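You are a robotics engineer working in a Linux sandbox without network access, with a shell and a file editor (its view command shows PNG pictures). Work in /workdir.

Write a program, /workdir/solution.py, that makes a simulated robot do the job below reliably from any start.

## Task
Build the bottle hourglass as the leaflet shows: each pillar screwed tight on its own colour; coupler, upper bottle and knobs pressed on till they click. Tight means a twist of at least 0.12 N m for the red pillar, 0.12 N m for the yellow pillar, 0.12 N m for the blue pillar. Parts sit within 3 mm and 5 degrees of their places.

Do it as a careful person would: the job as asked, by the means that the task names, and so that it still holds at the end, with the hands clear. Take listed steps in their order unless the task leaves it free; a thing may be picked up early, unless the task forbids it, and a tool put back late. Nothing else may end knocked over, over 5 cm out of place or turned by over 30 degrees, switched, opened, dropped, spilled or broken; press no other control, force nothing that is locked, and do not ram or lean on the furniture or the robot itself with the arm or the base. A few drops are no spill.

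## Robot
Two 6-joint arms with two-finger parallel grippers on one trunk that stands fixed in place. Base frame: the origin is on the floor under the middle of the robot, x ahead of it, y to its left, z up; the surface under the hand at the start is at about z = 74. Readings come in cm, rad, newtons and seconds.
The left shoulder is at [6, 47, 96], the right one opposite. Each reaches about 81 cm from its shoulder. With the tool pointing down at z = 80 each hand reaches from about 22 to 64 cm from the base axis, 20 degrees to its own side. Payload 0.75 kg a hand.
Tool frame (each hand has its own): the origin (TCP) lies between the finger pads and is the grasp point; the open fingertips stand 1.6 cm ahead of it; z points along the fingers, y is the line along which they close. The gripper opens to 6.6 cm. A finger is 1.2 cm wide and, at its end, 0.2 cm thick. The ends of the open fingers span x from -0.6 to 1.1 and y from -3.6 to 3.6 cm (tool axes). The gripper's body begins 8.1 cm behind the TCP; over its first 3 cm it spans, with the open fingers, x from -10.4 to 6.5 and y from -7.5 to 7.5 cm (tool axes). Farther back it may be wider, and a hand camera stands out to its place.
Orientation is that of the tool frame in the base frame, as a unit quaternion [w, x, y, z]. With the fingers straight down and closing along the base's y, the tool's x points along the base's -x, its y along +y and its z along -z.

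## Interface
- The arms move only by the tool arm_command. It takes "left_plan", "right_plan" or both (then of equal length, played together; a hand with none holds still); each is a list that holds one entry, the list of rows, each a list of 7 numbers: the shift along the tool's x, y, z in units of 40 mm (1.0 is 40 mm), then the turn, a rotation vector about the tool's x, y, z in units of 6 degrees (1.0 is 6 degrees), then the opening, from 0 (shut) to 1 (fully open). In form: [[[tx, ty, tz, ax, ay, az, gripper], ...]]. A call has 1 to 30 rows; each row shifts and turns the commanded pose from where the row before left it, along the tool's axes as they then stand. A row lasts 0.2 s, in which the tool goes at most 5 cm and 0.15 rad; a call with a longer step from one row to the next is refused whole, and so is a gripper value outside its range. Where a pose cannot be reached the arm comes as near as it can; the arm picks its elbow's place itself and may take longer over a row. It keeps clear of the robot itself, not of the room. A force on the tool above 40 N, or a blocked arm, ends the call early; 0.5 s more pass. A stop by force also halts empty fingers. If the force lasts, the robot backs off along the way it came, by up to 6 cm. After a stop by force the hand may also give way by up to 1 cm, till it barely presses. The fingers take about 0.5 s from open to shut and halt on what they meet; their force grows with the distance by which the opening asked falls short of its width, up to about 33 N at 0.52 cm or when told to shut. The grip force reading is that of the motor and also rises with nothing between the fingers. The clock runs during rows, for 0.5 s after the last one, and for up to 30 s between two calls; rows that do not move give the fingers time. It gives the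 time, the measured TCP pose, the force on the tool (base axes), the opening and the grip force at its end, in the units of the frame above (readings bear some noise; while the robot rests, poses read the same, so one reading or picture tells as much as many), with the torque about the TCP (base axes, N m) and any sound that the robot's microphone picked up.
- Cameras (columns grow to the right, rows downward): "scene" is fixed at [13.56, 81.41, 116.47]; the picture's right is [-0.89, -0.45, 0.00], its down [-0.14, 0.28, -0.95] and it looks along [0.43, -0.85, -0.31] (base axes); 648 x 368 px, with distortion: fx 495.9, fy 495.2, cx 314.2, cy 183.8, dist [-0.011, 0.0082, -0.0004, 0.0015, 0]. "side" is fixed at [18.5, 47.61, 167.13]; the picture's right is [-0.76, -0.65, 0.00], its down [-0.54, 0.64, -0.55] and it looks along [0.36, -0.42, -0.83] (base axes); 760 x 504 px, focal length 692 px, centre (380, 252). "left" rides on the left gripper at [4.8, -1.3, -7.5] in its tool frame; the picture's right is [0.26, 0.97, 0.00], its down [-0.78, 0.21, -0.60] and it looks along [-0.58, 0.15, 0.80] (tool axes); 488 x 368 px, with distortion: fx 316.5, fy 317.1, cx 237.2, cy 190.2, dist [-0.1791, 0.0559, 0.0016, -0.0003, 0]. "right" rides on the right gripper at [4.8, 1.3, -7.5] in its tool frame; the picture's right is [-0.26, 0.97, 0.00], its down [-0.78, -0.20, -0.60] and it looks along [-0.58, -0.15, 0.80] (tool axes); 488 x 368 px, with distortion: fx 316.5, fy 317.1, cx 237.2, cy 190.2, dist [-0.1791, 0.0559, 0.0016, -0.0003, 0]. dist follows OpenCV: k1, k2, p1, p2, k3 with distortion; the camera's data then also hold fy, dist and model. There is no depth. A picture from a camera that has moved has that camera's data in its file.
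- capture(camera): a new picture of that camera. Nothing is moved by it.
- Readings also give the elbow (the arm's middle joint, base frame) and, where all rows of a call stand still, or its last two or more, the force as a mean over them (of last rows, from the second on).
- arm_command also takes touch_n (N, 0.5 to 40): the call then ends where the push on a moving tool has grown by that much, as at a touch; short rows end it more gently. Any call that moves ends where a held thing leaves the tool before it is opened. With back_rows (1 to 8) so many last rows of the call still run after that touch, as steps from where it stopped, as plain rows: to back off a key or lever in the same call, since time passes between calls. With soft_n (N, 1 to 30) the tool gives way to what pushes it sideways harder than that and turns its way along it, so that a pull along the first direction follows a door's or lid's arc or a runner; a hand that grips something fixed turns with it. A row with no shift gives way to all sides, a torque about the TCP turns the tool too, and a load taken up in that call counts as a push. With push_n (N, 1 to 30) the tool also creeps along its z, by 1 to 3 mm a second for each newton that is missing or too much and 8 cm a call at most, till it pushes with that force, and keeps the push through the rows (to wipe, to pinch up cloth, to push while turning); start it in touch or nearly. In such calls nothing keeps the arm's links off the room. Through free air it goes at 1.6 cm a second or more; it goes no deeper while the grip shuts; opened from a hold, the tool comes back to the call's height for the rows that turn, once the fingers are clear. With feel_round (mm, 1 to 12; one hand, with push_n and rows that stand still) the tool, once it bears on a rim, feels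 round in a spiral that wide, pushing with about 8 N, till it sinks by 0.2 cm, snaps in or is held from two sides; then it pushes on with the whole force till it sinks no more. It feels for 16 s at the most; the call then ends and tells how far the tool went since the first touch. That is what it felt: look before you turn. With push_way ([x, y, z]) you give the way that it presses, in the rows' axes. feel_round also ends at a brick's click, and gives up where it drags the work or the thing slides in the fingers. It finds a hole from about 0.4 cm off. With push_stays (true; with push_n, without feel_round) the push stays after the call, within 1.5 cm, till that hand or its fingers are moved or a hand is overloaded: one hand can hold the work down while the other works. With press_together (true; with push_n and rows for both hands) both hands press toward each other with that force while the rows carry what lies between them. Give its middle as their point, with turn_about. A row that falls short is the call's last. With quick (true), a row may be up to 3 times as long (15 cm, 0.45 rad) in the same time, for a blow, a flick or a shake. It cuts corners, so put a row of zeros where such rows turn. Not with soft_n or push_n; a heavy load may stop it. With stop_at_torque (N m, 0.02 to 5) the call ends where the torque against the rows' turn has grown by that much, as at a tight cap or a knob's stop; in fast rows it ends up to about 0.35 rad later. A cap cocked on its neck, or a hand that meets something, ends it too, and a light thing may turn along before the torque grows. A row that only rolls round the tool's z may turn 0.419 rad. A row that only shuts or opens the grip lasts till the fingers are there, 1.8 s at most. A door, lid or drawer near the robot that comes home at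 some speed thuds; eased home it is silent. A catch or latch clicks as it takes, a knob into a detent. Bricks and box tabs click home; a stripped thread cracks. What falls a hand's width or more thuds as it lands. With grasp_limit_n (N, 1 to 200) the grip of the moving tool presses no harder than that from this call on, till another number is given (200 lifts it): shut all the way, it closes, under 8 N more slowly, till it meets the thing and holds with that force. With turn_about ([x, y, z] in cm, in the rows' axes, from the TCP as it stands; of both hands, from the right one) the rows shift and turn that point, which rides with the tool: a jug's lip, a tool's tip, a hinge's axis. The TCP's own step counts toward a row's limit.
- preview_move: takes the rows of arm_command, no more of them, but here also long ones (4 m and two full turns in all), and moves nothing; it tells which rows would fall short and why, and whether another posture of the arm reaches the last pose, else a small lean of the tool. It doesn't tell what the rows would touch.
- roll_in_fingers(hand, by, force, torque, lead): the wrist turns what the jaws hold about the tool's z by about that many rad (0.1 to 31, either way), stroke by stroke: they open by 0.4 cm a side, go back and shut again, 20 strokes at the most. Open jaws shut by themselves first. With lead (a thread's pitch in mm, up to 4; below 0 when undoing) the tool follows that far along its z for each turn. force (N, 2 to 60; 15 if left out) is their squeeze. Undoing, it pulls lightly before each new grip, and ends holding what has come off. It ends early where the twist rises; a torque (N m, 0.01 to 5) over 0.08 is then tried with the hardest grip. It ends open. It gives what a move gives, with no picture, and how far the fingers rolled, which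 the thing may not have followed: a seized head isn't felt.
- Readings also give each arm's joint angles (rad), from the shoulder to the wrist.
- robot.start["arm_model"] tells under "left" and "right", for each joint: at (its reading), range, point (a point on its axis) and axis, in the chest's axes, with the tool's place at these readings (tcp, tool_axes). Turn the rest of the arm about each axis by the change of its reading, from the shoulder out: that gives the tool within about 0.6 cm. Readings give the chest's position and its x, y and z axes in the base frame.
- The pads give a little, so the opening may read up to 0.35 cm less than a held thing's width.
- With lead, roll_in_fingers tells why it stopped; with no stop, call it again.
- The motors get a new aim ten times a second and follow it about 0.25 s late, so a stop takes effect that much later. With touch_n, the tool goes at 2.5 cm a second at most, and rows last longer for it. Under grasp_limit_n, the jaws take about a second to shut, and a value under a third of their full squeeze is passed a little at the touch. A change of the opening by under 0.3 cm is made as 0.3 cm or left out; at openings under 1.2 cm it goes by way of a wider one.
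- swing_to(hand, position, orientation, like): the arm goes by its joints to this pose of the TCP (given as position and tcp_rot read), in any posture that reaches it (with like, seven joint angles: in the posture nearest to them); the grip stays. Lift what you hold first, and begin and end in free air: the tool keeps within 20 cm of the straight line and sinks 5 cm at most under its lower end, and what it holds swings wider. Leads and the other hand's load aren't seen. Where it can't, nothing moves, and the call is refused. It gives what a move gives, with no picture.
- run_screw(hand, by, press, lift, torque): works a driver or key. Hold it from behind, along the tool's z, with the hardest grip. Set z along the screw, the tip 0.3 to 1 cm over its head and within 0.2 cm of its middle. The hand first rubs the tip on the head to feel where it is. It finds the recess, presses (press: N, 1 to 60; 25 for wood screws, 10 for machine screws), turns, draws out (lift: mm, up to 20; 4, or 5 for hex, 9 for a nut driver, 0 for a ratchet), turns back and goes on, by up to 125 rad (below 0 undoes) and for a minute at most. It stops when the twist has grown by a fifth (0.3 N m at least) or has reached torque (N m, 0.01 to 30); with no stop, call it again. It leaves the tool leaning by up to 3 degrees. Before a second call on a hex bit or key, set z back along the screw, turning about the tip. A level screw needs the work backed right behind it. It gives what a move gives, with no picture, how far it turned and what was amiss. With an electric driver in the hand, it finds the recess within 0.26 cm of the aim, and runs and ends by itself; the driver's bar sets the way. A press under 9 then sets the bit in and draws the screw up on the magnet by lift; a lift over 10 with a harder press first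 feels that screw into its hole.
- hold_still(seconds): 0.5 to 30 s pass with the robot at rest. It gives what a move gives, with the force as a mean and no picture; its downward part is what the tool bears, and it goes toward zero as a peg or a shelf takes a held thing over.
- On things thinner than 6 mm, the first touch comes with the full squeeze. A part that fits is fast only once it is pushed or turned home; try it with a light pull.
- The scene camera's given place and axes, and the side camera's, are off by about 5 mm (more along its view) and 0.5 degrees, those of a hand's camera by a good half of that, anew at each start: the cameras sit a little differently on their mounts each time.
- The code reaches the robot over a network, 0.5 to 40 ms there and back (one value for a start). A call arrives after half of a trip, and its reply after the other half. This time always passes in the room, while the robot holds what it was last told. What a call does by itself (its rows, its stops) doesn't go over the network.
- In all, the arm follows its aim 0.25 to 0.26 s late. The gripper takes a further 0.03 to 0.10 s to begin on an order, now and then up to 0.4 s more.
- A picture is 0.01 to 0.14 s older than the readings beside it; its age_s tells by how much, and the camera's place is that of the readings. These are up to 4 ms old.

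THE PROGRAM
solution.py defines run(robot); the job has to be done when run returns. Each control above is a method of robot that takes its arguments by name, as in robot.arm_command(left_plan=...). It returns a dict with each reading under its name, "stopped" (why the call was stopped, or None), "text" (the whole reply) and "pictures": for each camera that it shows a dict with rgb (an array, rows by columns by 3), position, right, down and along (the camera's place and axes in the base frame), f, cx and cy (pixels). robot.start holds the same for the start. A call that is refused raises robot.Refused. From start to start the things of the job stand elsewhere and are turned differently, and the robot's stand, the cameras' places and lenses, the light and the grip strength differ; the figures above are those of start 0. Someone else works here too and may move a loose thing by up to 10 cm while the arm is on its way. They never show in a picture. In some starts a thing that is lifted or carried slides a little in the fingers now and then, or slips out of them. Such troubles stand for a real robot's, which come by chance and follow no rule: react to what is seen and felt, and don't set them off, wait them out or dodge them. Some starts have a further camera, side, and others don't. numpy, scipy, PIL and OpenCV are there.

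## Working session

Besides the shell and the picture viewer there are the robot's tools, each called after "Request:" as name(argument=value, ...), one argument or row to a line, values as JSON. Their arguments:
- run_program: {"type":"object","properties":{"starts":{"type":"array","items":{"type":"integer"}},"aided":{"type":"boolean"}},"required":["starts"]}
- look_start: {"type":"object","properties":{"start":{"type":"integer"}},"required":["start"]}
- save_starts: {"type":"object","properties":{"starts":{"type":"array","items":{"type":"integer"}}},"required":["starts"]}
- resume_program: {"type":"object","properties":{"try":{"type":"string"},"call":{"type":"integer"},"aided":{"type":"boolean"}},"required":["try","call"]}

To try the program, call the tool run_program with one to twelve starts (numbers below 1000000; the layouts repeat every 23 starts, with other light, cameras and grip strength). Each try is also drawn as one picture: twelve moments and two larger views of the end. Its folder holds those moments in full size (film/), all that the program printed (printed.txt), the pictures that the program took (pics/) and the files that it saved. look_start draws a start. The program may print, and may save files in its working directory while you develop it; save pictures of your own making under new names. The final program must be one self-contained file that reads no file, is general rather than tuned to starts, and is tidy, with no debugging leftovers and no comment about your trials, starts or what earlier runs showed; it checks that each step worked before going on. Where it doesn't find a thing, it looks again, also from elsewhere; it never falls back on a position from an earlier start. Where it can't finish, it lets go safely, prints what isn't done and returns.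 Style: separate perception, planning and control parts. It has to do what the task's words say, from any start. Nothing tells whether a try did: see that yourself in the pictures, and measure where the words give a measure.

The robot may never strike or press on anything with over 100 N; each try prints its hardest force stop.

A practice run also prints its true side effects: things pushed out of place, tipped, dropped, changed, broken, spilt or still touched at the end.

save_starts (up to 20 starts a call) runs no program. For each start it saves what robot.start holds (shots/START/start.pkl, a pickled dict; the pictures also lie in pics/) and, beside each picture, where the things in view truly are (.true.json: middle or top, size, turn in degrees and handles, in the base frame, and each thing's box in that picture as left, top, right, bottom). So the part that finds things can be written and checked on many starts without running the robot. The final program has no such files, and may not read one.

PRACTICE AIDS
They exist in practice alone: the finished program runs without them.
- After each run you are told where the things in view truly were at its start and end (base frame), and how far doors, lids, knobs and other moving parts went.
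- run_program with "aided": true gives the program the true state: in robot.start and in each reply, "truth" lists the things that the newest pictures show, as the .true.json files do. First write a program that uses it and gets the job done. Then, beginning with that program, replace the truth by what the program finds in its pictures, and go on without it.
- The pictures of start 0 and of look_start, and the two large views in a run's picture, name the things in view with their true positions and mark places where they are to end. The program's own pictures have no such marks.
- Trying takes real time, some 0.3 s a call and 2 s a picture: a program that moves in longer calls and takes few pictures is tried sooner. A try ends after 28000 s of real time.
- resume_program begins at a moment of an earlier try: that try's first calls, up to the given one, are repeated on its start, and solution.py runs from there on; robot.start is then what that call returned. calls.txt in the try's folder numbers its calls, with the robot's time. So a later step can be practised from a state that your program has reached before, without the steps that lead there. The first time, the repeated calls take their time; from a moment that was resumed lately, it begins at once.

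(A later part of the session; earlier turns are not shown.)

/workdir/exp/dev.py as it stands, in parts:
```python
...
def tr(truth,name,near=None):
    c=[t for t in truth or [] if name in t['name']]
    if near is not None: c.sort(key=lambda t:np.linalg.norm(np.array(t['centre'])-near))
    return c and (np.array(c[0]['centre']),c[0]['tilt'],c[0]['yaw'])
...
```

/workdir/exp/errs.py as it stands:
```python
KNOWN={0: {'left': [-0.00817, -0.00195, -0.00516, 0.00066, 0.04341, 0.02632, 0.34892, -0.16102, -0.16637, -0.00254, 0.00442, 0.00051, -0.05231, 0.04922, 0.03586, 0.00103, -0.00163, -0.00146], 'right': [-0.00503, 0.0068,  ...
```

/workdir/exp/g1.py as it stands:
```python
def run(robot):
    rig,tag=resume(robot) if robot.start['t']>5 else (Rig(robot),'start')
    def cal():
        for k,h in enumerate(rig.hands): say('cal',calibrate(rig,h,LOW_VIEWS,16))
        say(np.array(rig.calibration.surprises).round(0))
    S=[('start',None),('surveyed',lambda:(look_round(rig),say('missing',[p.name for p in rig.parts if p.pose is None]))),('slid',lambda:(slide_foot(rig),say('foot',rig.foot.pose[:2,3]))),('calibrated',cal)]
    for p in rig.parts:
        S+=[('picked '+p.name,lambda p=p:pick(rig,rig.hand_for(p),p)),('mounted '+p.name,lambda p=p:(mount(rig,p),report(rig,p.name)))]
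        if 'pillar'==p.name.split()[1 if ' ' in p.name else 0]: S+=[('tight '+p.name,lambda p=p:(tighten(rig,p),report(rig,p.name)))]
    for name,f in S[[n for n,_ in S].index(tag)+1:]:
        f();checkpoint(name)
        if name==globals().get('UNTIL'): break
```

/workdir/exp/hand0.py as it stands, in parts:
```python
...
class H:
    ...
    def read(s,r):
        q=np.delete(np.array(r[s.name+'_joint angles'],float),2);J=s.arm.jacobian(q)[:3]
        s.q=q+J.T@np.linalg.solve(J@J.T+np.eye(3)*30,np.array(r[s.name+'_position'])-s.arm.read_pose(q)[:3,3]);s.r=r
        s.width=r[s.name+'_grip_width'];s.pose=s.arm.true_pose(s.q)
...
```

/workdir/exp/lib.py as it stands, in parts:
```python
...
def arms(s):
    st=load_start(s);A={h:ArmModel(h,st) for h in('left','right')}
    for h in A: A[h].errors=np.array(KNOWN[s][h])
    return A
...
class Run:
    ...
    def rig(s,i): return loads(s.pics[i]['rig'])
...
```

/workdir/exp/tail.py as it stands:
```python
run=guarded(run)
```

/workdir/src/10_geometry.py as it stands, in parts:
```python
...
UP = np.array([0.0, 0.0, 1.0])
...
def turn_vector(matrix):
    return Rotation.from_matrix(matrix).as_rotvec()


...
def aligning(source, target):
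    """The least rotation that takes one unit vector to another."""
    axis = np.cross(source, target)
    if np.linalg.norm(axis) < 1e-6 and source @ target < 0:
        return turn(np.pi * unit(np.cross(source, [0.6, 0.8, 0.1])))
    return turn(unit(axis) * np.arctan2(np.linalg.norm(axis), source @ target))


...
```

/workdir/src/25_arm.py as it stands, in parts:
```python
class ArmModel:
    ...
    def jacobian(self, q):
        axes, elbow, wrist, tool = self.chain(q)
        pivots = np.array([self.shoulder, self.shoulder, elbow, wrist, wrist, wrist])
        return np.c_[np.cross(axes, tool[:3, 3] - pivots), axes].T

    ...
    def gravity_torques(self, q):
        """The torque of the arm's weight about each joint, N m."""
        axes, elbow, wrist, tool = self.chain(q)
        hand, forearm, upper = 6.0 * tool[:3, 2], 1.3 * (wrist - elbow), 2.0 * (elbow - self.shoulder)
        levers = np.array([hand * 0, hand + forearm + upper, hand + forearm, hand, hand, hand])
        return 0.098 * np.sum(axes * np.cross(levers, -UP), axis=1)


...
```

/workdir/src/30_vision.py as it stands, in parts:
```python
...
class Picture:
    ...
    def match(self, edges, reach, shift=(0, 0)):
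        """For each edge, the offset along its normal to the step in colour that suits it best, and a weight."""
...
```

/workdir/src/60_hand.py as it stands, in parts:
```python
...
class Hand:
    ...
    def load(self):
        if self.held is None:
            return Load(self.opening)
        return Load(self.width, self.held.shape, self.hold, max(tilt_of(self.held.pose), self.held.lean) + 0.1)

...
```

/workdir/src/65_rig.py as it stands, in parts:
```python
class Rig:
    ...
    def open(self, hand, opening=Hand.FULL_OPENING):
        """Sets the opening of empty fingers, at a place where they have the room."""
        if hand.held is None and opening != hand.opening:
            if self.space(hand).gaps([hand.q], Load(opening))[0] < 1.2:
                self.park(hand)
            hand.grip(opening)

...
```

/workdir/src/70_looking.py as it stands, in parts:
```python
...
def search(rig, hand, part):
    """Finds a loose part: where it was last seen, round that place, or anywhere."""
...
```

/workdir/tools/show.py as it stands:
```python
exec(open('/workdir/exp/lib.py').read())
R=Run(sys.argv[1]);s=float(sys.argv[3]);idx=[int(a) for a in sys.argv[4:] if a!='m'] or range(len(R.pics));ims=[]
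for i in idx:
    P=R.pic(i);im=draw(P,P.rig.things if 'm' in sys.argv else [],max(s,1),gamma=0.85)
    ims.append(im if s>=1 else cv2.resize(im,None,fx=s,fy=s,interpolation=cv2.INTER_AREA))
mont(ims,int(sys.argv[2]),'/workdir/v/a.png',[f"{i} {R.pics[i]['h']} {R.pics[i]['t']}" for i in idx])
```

```bash
cd /workdir; cat > tools/says.py <<'EOF'
import sys,pickle,glob,re
pat=sys.argv[2] if len(sys.argv)>2 else ''
g=sys.argv[1] if len(sys.argv)>1 and sys.argv[1]!='-' else sorted(glob.glob('/workdir/runs/*'))[-1].split('/')[-1][:3]+'*'
for d in sorted(glob.glob('/workdir/runs/'+g)):
    print('==',d.split('/')[-1]);f=open(d+'/log.pkl','rb');k=-1
    C=[l.split() for l in open(d+'/calls.txt')];C=[(int(c[0]),float(c[1])) for c in C if c and c[0].isdigit()]
    while True:
        try: e=pickle.load(f)
        except EOFError: break
        if e['kind']=='pic': k=e['index']
        x=e['text'] if e['kind']=='say' else '# %s (call %d, pic %d)'%(e['tag'],max([n for n,t in C if t<=e['t']+0.4],default=0),k) if e['kind']=='state' else None
        if x and re.search(pat,x) and not re.match(r'twist 0\.(0|1[0-3]|1 )',x): print('%4.0f'%e['t'],re.sub(r'(\.\d\d)\d+',r'\1',re.sub(r' +',' ',x.replace('array','').replace('np.float64','')))[:450])
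EOF
python tools/says.py '047*' '#'
```

```text
== 047_start0
 600 # mounted lower cup (call 484, pic 5)
 620 # picked sand bottle (call 501, pic 9)
 648 # mounted sand bottle (call 522, pic 15)
 672 # picked coupler (call 540, pic 19)
 737 # mounted coupler (call 574, pic 25)
 756 # picked empty bottle (call 589, pic 29)
 799 # mounted empty bottle (call 614, pic 35)
 799 # end (call 614, pic 35)
```

Request:
resume_program(
  try="047_start0",
  call=540,
  aided=true,
)

```text
start 0: the program ran to its end; ended at 928 s after 174 calls; force stops 0; side effects: none; picture: runs/049_start0/film.png
truly, at the start (base frame, cm): hourglass foot middle [48.5, -2.0, 75.1], turned -175.0 degrees; brass collar middle [55.7, 34.2, 75.0], turned -33.0 degrees; brass collar middle [52.1, 29.6, 75.0], turned 156.0 degrees; brass collar middle [59.3, 28.3, 75.0], turned 40.0 degrees; three-armed yoke middle [51.6, 18.5, 76.0], turned 90.0 degrees; cork cup middle [56.2, -39.0, 75.7], turned 158.0 degrees; cork cup middle [44.2, -34.7, 75.7], turned -88.0 degrees; sand-filled mini bottle middle [58.0, -21.0, 79.1], turned -74.0 degrees; red pillar middle [65.0, 24.0, 86.0], turned -90.0 degrees; ball knob middle [60.5, 20.6, 75.7], turned -84.0 degrees; yellow pillar middle [65.0, 16.0, 86.0], turned -90.0 degrees; ball knob middle [39.0, 24.1, 75.1], turned 58.0 degrees; blue pillar middle [65.0, 32.0, 86.0], turned -90.0 degrees; ball knob middle [64.8, 38.4, 75.1], turned -118.0 degrees; neck coupler middle [64.7, -35.6, 76.1], turned -172.0 degrees; empty mini bottle middle [60.6, -29.7, 79.1], turned -83.0 degrees
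truly, at the end (base frame, cm): hourglass foot middle [32.3, 5.3, 75.1], turned -175.0 degrees; brass collar middle [55.6, 34.1, 75.0], turned -33.0 degrees; brass collar middle [52.0, 29.5, 75.0], turned 156.0 degrees; brass collar middle [59.2, 28.2, 75.0], turned 40.0 degrees; three-armed yoke middle [32.4, 4.0, 96.7], turned -175.0 degrees; cork cup middle [32.3, 5.3, 76.4], turned -123.0 degrees; cork cup middle [32.1, 5.2, 94.9], turned 143.0 degrees; sand-filled mini bottle middle [32.4, 5.3, 81.1], turned -66.0 degrees; red pillar middle [32.7, -0.2, 86.8], turned -123.0 degrees; ball knob middle [60.4, 20.5, 75.7], turned -84.0 degrees; yellow pillar middle [36.9, 8.5, 86.8], turned -106.0 degrees; ball knob middle [39.0, 24.1, 75.1], turned 58.0 degrees; blue pillar middle [27.3, 7.7, 86.8], turned -146.0 degrees; ball knob middle [64.8, 38.4, 75.1], turned -118.0 degrees; neck coupler middle [32.4, 5.2, 85.7], turned -98.0 degrees; empty mini bottle middle [32.2, 5.3, 90.3], turned -17.0 degrees
resumed /workdir/runs/047_start0 picked coupler 0.019
```

```bash
cd /workdir; python tools/says.py
```

```text
== 049_start0
 678 SETBACK the right arm refused a move: it found no way there; nothing moved
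 705 enter [0. 0. 0.] [0. 0. 0.] [ 0.33 -0.02 -0. ]
 708 enter [0. 0. 0.] [ 0.28 -0.02 0. ] [ 0.14 -0.16 -0.23]
 711 enter [0. 0. 0.] [ 0.4 -0.16 0. ] [ 0.06 -0.03 -0.24]
 714 stir [-0.14 -0.11 -0.4 ] [ 6.9 4.2 -0.7]
 716 press 2 [ 0.15 -0.03 0.57] [5.5 3. 1.6] 2.63 
 718 press 5 [ 0.12 -0.12 0.47] [5.6 0.5 5.1] 2.63 
 720 press 8 [ 0.05 -0.23 0.38] [-2. -6.8 13. ] 2.63 
 721 press 11 [ 0.09 -0.33 0.22] [-0.8 -8.8 16.9] 2.63 
 722 press 14 [ 0.07 -0.41 0.15] [ -4.8 -14. 22. ] 2.63 
 723 press 17 [ 0.19 -0.35 0.15] [ -5.9 -18.2 25.9] 2.63 
 724 press 20 [ 0.26 -0.38 0.04] [ -6.2 -19.4 32.3] 2.63 snap
 729 seated coupler 0.70 [ 0.05 -0. 0.04 -0.04 -0.06 -0. ]
 729 TRUTH coupler (([32.2, 5.2, 75.1]), 0, -173.0) [('neck cou', [-0.1, 0.0, 10.6], 5)]
 729 # mounted coupler (call 574, pic 5)
 749 # picked empty bottle (call 590, pic 9)
 785 enter [0. 0. 0.] [0. 0. 0.] [-0.04 -0.08 -0.48]
 788 press 2 [-0.19 -0.03 -0.11] [-3.3 -4.3 0.6] 4.21 
 789 press 5 [-0.12 0.02 -0.13] [-5.5 -6.5 2.4] 4.21 
 791 press 8 [-0.11 -0.05 -0.17] [2.2 5.6 8.9] 4.21 
 792 press 11 [-0.09 -0.09 -0.19] [-0.6 1.6 11.6] 4.21 
 792 press 14 [-0.11 -0.28 -0.21] [-3.1 -3. 10.3] 4.21 
 794 press 17 [-0.11 -0.17 -0.34] [-2.8 -2.1 16.2] 4.21 snap
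 798 seated empty bottle 0.68 [-0.02 0. -0.07 -0. -0.05 -0. ]
 798 TRUTH empty bottle (([32.2, 5.1, 75.1]), 0, -173.0) [('sand-fil', [0.0, 0.0, 6.0], 0), ('empty mi', [-0.3, 0.0, 15.2], 3)]
 798 # mounted empty bottle (call 621, pic 18)
 820 # picked upper cup (call 636, pic 22)
 853 enter [0. 0. 0.] [0. 0. 0.] [-0.11 0. -0.44]
 856 press 2.0 [0.03 0.02 0. ] [ -6.8 -14.7 -2.3] 1.26 
 861 seated upper cup 0.74 [-0.27 -0.14 -0.06 0.01 -0.03 -0. ]
 861 TRUTH upper cup (([32.2, 5.1, 75.1]), 0, -173.0) [('cork cup', [0.0, 0.0, 1.3], 0), ('cork cup', [-0.3, -0.1, 19.8], 178)]
 861 # mounted upper cup (call 663, pic 31)
 880 # picked yoke (call 677, pic 35)
 910 enter [0. 0. 0.] [0. 0. 0.] [ 0.02 -0.06 -0.46]
 912 press 2.0 [0.04 0. 0.46] [-1.1 5.5 4.3] 2.09 
 913 press 5.0 [ 0.02 -0.02 0.4 ] [1.2 3.8 5.9] 2.09 
 914 press 8.0 [ 0.01 -0.02 0.35] [ 4.5 -6. 12.3] 2.09 
 918 seated yoke 0.69 [ 0.11 -0.02 0.75 -0.04 -0.09 0. ]
 918 TRUTH yoke (([32.3, 5.3, 75.1]), 0, -175.0) [('three-ar', [0.1, -1.3, 21.6], 7)]
 918 # mounted yoke (call 705, pic 44)
 928 EXC File "solution.py", line 2250, in <lambda> / S+=[('picked '+p.name,lambda p=p:pick(rig,rig.hand_for(p),p)),('mounted '+p.name,lambda p=p:(mount(rig,p),report(rig,p.name)))] / ~~~~^^^^^^^^^^^^^^^^^^^^^^^ / File "solution.py", line 1931, in pick / raise NoWay(f"the {part.name} cannot be taken as it lies") / <run_path>.NoWay: the collar on the red pillar cannot be taken as it lies / 
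 928 cpu 50.31
 928 # end (call 713, pic 46)
```

```bash
cd /workdir; cat > exp/h6.py <<'EOF'
exec(open('/workdir/exp/lib.py').read())
R=Run('049*')
for i in (0,3,5,12,18,25,31,38,44,46):
    t=R.pics[i]['truth'];print(i,[(n[:5],)+(lambda r:r and (r[0].tolist(),r[1],r[2]))(tr(t,n,np.array([32,5,95]))) for n in ('sand','coupler','empty','cup','yoke') if tr(t,n)])
a=arms(0)['right'];X=[];Y=[]
for n in ('047*','049*'):
  for e in Run(n).log:
    if e['kind']=='rows' and e['h']=='right':
        r=e['r'];q=e['q'];W=np.r_[np.array(r['right_wrist_force'])/100,r['right_wrist_torque']]
        X.append(np.c_[e['qc']-q,a.gravity_torques(q),np.ones(6)]);Y.append(a.jacobian(q).T@W)
X=np.array(X);Y=np.array(Y)
for j in range(6):
    c,*_=np.linalg.lstsq(np.c_[Y[:,j],X[:,j,1:]],X[:,j,0],rcond=None);print(j,'K',-1/c[0],'sag',c[1:]*1000,'res',np.std(np.c_[Y[:,j],X[:,j,1:]]@c-X[:,j,0])*1000,'range',Y[:,j].min(),Y[:,j].max())
for e in R.log:
    if e['kind']=='rows' and 713<e['r']['t']<725: print(e['q'],((e['q']-e['qc'])*1000).round(0),turn_vector((e['pose']@R.rig(3).right.hold)[:3,:3]@aligning((e['pose']@R.rig(3).right.hold)[:3,2],UP).T@(e['pose']@R.rig(3).right.hold)[:3,:3].T@np.eye(3))*0+(e['pose']@R.rig(3).right.hold)[:3,2]*100,e['r']['right_wrist_torque'])
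EOF
python exp/h6.py; python tools/show.py 049_start0 3 1 3 5 4 m
```

```text
0 [('sand', [32.1, 4.9, 81.1], 0, -61.0), ('coupl', [26.3, 0.5, 88.1], 1, -155.0), ('empty', [60.6, -29.7, 79.1], 0, -83.0), ('cup', [32.1, 4.9, 76.4], 0, -120.0), ('yoke', [51.6, 18.5, 76.0], 0, 90.0)]
3 [('sand', [32.2, 5.1, 81.2], 1, -61.0), ('coupl', [32.4, 5.1, 87.8], 0, -96.0), ('empty', [60.6, -29.7, 79.1], 0, -83.0), ('cup', [32.2, 5.0, 76.5], 1, -119.0), ('yoke', [51.6, 18.5, 76.0], 0, 90.0)]
5 [('sand', [32.2, 5.2, 81.1], 0, -64.0), ('coupl', [32.1, 5.2, 85.7], 5, -95.0), ('empty', [60.6, -29.7, 79.1], 0, -83.0), ('cup', [32.2, 5.1, 76.4], 0, -121.0), ('yoke', [51.6, 18.5, 76.0], 0, 90.0)]
12 [('sand', [32.2, 5.2, 81.1], 0, -64.0), ('coupl', [32.1, 5.2, 85.7], 5, -95.0), ('empty', [32.1, 4.9, 91.8], 0, -16.0), ('cup', [32.2, 5.1, 76.4], 0, -121.0), ('yoke', [51.6, 18.5, 76.0], 0, 90.0)]
18 [('sand', [32.2, 5.1, 81.1], 0, -65.0), ('coupl', [32.2, 5.1, 85.7], 3, -96.0), ('empty', [31.9, 5.1, 90.3], 3, -15.0), ('cup', [32.2, 5.1, 76.4], 0, -121.0), ('yoke', [51.6, 18.5, 76.0], 0, 90.0)]
25 [('sand', [32.2, 5.1, 81.1], 0, -65.0), ('coupl', [32.2, 5.1, 85.7], 3, -96.0), ('empty', [31.9, 5.1, 90.3], 3, -15.0), ('cup', [32.2, 5.2, 96.6], 180, 145.0), ('yoke', [51.6, 18.5, 76.0], 0, 90.0)]
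31 [('sand', [32.2, 5.1, 81.1], 0, -64.0), ('coupl', [32.2, 5.1, 85.7], 2, -96.0), ('empty', [32.0, 5.1, 90.3], 2, -15.0), ('cup', [31.9, 5.0, 94.9], 178, 145.0), ('yoke', [51.6, 18.5, 76.0], 0, 90.0)]
38 [('sand', [32.3, 5.1, 81.1], 0, -65.0), ('coupl', [32.3, 5.1, 85.7], 2, -96.0), ('empty', [32.1, 5.1, 90.3], 2, -15.0), ('cup', [32.0, 5.1, 94.9], 178, 144.0), ('yoke', [32.7, 3.7, 99.0], 7, -173.0)]
44 [('sand', [32.4, 5.3, 81.1], 0, -66.0), ('coupl', [32.4, 5.2, 85.7], 2, -98.0), ('empty', [32.2, 5.3, 90.3], 2, -17.0), ('cup', [32.1, 5.2, 94.9], 178, 143.0), ('yoke', [32.4, 4.0, 96.7], 7, -175.0)]
46 [('sand', [32.4, 5.3, 81.1], 0, -66.0), ('coupl', [32.4, 5.2, 85.7], 2, -98.0), ('empty', [32.2, 5.3, 90.3], 2, -17.0), ('cup', [32.1, 5.2, 94.9], 178, 143.0), ('yoke', [32.4, 4.0, 96.7], 7, -175.0)]
0 K 199.19868128416704 sag [0.   0.96] res 6.44036230660533 range -2.5940417778079166 2.1588966294343948
1 K 209.6726896224727 sag [ -0.88 -13.78] res 10.076393548125665 range -16.72496248693772 3.116307357586377
2 K 238.77090500871037 sag [-0.71 -5.26] res 5.761548425654219 range -9.308723353334056 4.249941355328594
3 K 90.72535319864508 sag [-22.24  -0.89] res 7.229526534986039 range -0.9392700554346872 2.516091287324794
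4 K 930.9281045891253 sag [-4.21  1.1 ] res 9.048494075131938 range -3.8291079929305334 3.6182512911472027
5 K 25.63956006533715 sag [ 0.   -0.14] res 6.250953752546958 range -0.1386772724598941 0.321205767516544
[ 0.89  0.6   1.68 -1.56 -0.64  1.03] [-17.  24.  -5. -16.  -5.  17.] [-2.09  1.71 99.96] [0.27, 0.11, 0.06]
[ 0.88  0.62  1.68 -1.53 -0.65  0.99] [-15.  20.  -3.  -6.  -7.   4.] [-2.43  0.15 99.97] [0.21, 0.19, 0.13]
[ 0.88  0.62  1.68 -1.53 -0.64  0.98] [-16.  10.  -3.  10.  -8.   2.] [-2.8   0.62 99.96] [0.49, 0.27, 0.21]
[ 0.88  0.62  1.68 -1.54 -0.64  0.98] [ -9. -18.  -5.  20. -15.  -1.] [-3.65  1.26 99.93] [0.83, 0.39, 0.27]
[ 0.88  0.62  1.68 -1.55 -0.64  0.98] [-12. -25.  -4.  24. -16.  -5.] [-4.88  2.23 99.86] [0.61, 0.34, 0.19]
[ 0.88  0.62  1.68 -1.57 -0.63  0.99] [-17. -35.  -3.  31. -25.  -4.] [-5.24  2.82 99.82] [0.65, 0.42, 0.21]
[ 0.88  0.62  1.67 -1.59 -0.63  1.01] [-22. -47.  -9.  28. -31.   6.] [-5.92  3.62 99.76] [0.86, 0.66, 0.31]
[ 0.88  0.62  1.67 -1.6  -0.62  1.01] [-27. -58. -11.  33. -34.   4.] [-6.91  4.35 99.67] [0.74, 0.57, 0.36]
```

View /workdir/v/a.png

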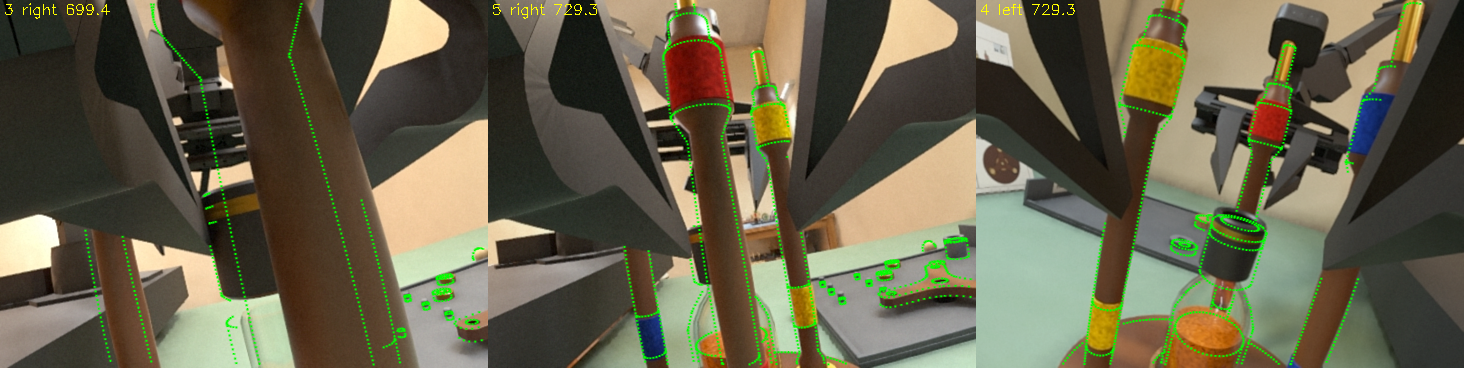

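```bash
cd /workdir; cat > exp/h6.py <<'EOF'
exec(open('/workdir/exp/lib.py').read())
A=arms(0)
for n,h,t0,t1 in (('049*','right',717,725),('049*','right',788,795),('047*','right',716,733),('047*','right',783,796),('049*','left',911,915),('046*','right',460,463.5)):
  print(n)
  for e in Run(n).log:
    if e['kind']=='rows' and e['h']==h and t0<e['r']['t']<t1:
        r=e['r'];q=e['q'];W=np.r_[np.array(r[h+'_wrist_force'])/100,r[h+'_wrist_torque']];J=A[h].jacobian(q)
        print(((q-e['qc'])*1000).round(0),'tau',(J.T@W).round(1),'tauF',(J[:3].T@W[:3]).round(1),'unit',(J[2]/10).round(2))
EOF
python exp/h6.py | sed 's/  */ /g'
```

```text
049*
[-16. 10. -3. 10. -8. 2.] tau [-2.5 -3.5 -3.2 1. 0. 0.1] tauF [-2.8 -3.3 -3. 0.8 0.5 -0. ] unit [ 0. -5.69 -3.46 0.89 -0.85 -0. ]
[ -9. -18. -5. 20. -15. -1.] tau [-0.5 -7.2 -2.9 1.1 -2. 0.1] tauF [-0.8 -6.8 -2.5 0.6 -1.2 0. ] unit [ 0. -5.68 -3.45 0.89 -0.84 0. ]
[-12. -25. -4. 24. -16. -5.] tau [-1.8 -9.1 -3.8 1.3 -1.8 0.1] tauF [-2. -8.9 -3.6 0.9 -1.2 -0. ] unit [ 0. -5.67 -3.45 0.88 -0.81 -0. ]
[-17. -35. -3. 31. -25. -4.] tau [ -1.1 -11.4 -3.6 1.3 -2.8 0.2] tauF [ -1.3 -11.1 -3.3 0.9 -2.1 0. ] unit [ 0. -5.66 -3.44 0.88 -0.79 0. ]
[-22. -47. -9. 28. -31. 6.] tau [ -1.6 -13.2 -3.7 1.5 -3.4 0.3] tauF [ -1.9 -13. -3.5 0.9 -2.4 -0. ] unit [ 0. -5.68 -3.45 0.89 -0.75 0. ]
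[-27. -58. -11. 33. -34. 4.] tau [ -1.7 -16.7 -5.6 1.8 -3.7 0.2] tauF [ -2.1 -16.5 -5.4 1.4 -2.9 -0. ] unit [ 0. -5.68 -3.46 0.88 -0.73 -0. ]
049*
[11. 3. 9. -1. -0. 8.] tau [ 1.1 -1.2 1.2 0.3 1.4 0.1] tauF [ 1.2 -1.2 1.2 0.2 1.4 0. ] unit [ 0. -5.77 -3.72 0.36 -0.76 0. ]
[ 6. -3. -8. 12. -5. -1.] tau [ 0.3 -5.2 -4.7 0.7 -1.7 0.1] tauF [ 0.3 -5.3 -4.8 0.5 -1.7 0. ] unit [ 0. -5.77 -3.72 0.36 -0.76 0. ]
[ 7. -9. -9. 17. -11. -1.] tau [ 0.7 -7. -4.9 0.8 -1.3 0.1] tauF [ 0.7 -6.7 -4.6 0.6 -1. 0. ] unit [ 0. -5.77 -3.72 0.35 -0.76 0. ]
[ 9. -18. -10. 13. -8. 1.] tau [ 0.8 -6.2 -3.1 0.7 -0.3 0. ] tauF [ 0.8 -5.8 -2.8 0.5 0. -0. ] unit [ 0. -5.75 -3.7 0.34 -0.75 0. ]
[ 10. -27. -13. 16. -11. -2.] tau [ 0.9 -9.3 -5.3 0.9 -0.6 0. ] tauF [ 0.9 -9.3 -5.2 0.7 -0.6 0. ] unit [ 0. -5.76 -3.69 0.33 -0.74 0. ]
047*
[-12. 10. -10. -3. -5. 14.] tau [-1.9 -3.4 -3.2 1.1 -0.1 0.1] tauF [-2.1 -3.2 -2.9 0.8 0.4 0. ] unit [ 0. -5.7 -3.47 0.9 -0.82 0. ]
[-14. 4. -13. 2. -8. 12.] tau [-2.3 -4.8 -4. 1.4 -0.3 0.1] tauF [-2.5 -4.4 -3.6 0.9 0.3 -0. ] unit [ 0. -5.67 -3.44 0.89 -0.79 -0. ]
[-16. -5. -17. 22. -18. 3.] tau [-1.8 -6.4 -5.3 1.7 -0.9 0.2] tauF [-2.2 -6.2 -5. 1.3 0.1 -0. ] unit [ 0. -5.66 -3.43 0.89 -0.79 -0. ]
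[-15. -21. -22. 9. -16. 19.] tau [-1.9 -9. -7.2 2.2 -1. 0.3] tauF [-2.5 -8.9 -7.1 1.8 0.1 0. ] unit [ 0. -5.65 -3.43 0.88 -0.73 0. ]
[-15. -28. -31. 19. -26. 14.] tau [ -1.9 -12.2 -8.6 2.5 -1.7 -0. ] tauF [ -2.4 -11.5 -7.9 2. -0.5 -0. ] unit [ 0. -5.65 -3.42 0.88 -0.71 0. ]
[-15. -34. -40. 18. -30. 9.] tau [ -1.8 -14.3 -9.3 2.5 -1.4 0. ] tauF [ -2.1 -14.2 -9.2 2.3 -0.9 0. ] unit [ 0. -5.63 -3.41 0.88 -0.68 0. ]
047*
[ 7. -2. -0. 1. -1. 6.] tau [ 0.9 -3.7 -0.5 0.4 1. 0. ] tauF [ 1. -3.7 -0.5 0.3 1. 0. ] unit [ 0. -5.77 -3.74 0.38 -0.78 -0. ]
[ 9. -13. -3. 2. -11. 8.] tau [ 0.8 -5.5 -1.8 0.5 0.6 0.1] tauF [ 0.9 -5.5 -1.8 0.5 0.6 0. ] unit [ 0. -5.76 -3.74 0.37 -0.78 0. ]
[ 10. -20. -11. 6. -11. 5.] tau [ 1.1 -8.4 -4. 0.8 -0.1 0.1] tauF [ 1.2 -8.2 -3.9 0.7 0.1 -0. ] unit [ 0. -5.76 -3.73 0.36 -0.77 -0. ]
[ 11. -32. -11. 11. -17. 5.] tau [ 0.6 -9.5 -4.8 0.7 -0.3 0.1] tauF [ 0.8 -9.4 -4.7 0.7 -0.2 -0. ] unit [ 0. -5.74 -3.72 0.35 -0.77 -0. ]
[ 11. -41. -21. 15. -14. 5.] tau [ 0.9 -11.8 -5.5 0.9 -0. 0.1] tauF [ 1. -11.6 -5.3 0.8 0.2 0. ] unit [ 0. -5.73 -3.71 0.34 -0.76 0. ]
[ 14. -51. -26. 18. -20. -4.] tau [ 1.2 -14.1 -6.7 1. -0.2 0.1] tauF [ 1.3 -13.7 -6.3 1. 0.2 -0. ] unit [ 0. -5.72 -3.7 0.33 -0.76 0. ]
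[ 3. 16. 3. 0. 10. -1.] tau [ 0.6 -0.9 0.6 0.3 1. 0.1] tauF [ 0.7 -1.2 0.4 0.2 0.8 0. ] unit [ 0. -5.74 -3.7 0.34 -0.75 -0. ]
049*
[-5. -6. 11. 0. 1. -8.] tau [-0.7 -2.2 -0.1 -0.4 0.6 -0.1] tauF [-0.8 -2.1 -0. -0.2 0.8 0. ] unit [ 0. -4.61 -3.64 -0.67 -0.6 0. ]
[-7. -8. 4. -7. -5. -9.] tau [-1.1 -3. -1.5 -0.7 0. -0.1] tauF [-1.3 -2.8 -1.3 -0.6 0.4 0. ] unit [ 0. -4.61 -3.64 -0.66 -0.61 0. ]
[ -4. -10. -15. -25. -10. 2.] tau [-0.5 -5.6 -6.5 -1.5 -1.9 -0.1] tauF [-0.5 -5.6 -6.5 -1.3 -1.9 -0. ] unit [ 0. -4.61 -3.64 -0.66 -0.61 0. ]
046*
[-4. 8. 17. 6. 5. -3.] tau [-0.2 -1.4 0.8 0. -0.1 0. ] tauF [-0.2 -1.6 0.7 -0. -0.2 -0. ] unit [ 0. -5.47 -3.05 0.11 -1.66 0. ]
[ -2. -34. -10. -6. -32. 3.] tau [ 0.6 -11.1 -5. 0.1 -3.3 -0. ] tauF [ 0.6 -11. -4.9 0.1 -3.2 0. ] unit [ 0. -5.51 -3.06 0.12 -1.67 0. ]
```

```bash
cd /workdir; ls; wc -l src/*; cat go.sh
```

```text
exp
go.sh
go2.sh
mk.sh
pics
runs
shots
solution.py
src
start0
tools
v
    18 src/00_head.py
    97 src/10_geometry.py
   214 src/20_shapes.py
   141 src/25_arm.py
    12 src/28_colours.py
   307 src/30_vision.py
    93 src/35_calibration.py
   160 src/40_survey.py
   195 src/50_planning.py
   156 src/55_parts.py
   256 src/60_hand.py
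    73 src/65_rig.py
   158 src/70_looking.py
   235 src/75_steps.py
  2115 total
#!/bin/bash
cd /workdir; cat src/[0-8]* exp/dev.py exp/g1.py exp/tail.py > solution.py; echo "UNTIL='$1'" >> solution.py; python -c "import solution"
```

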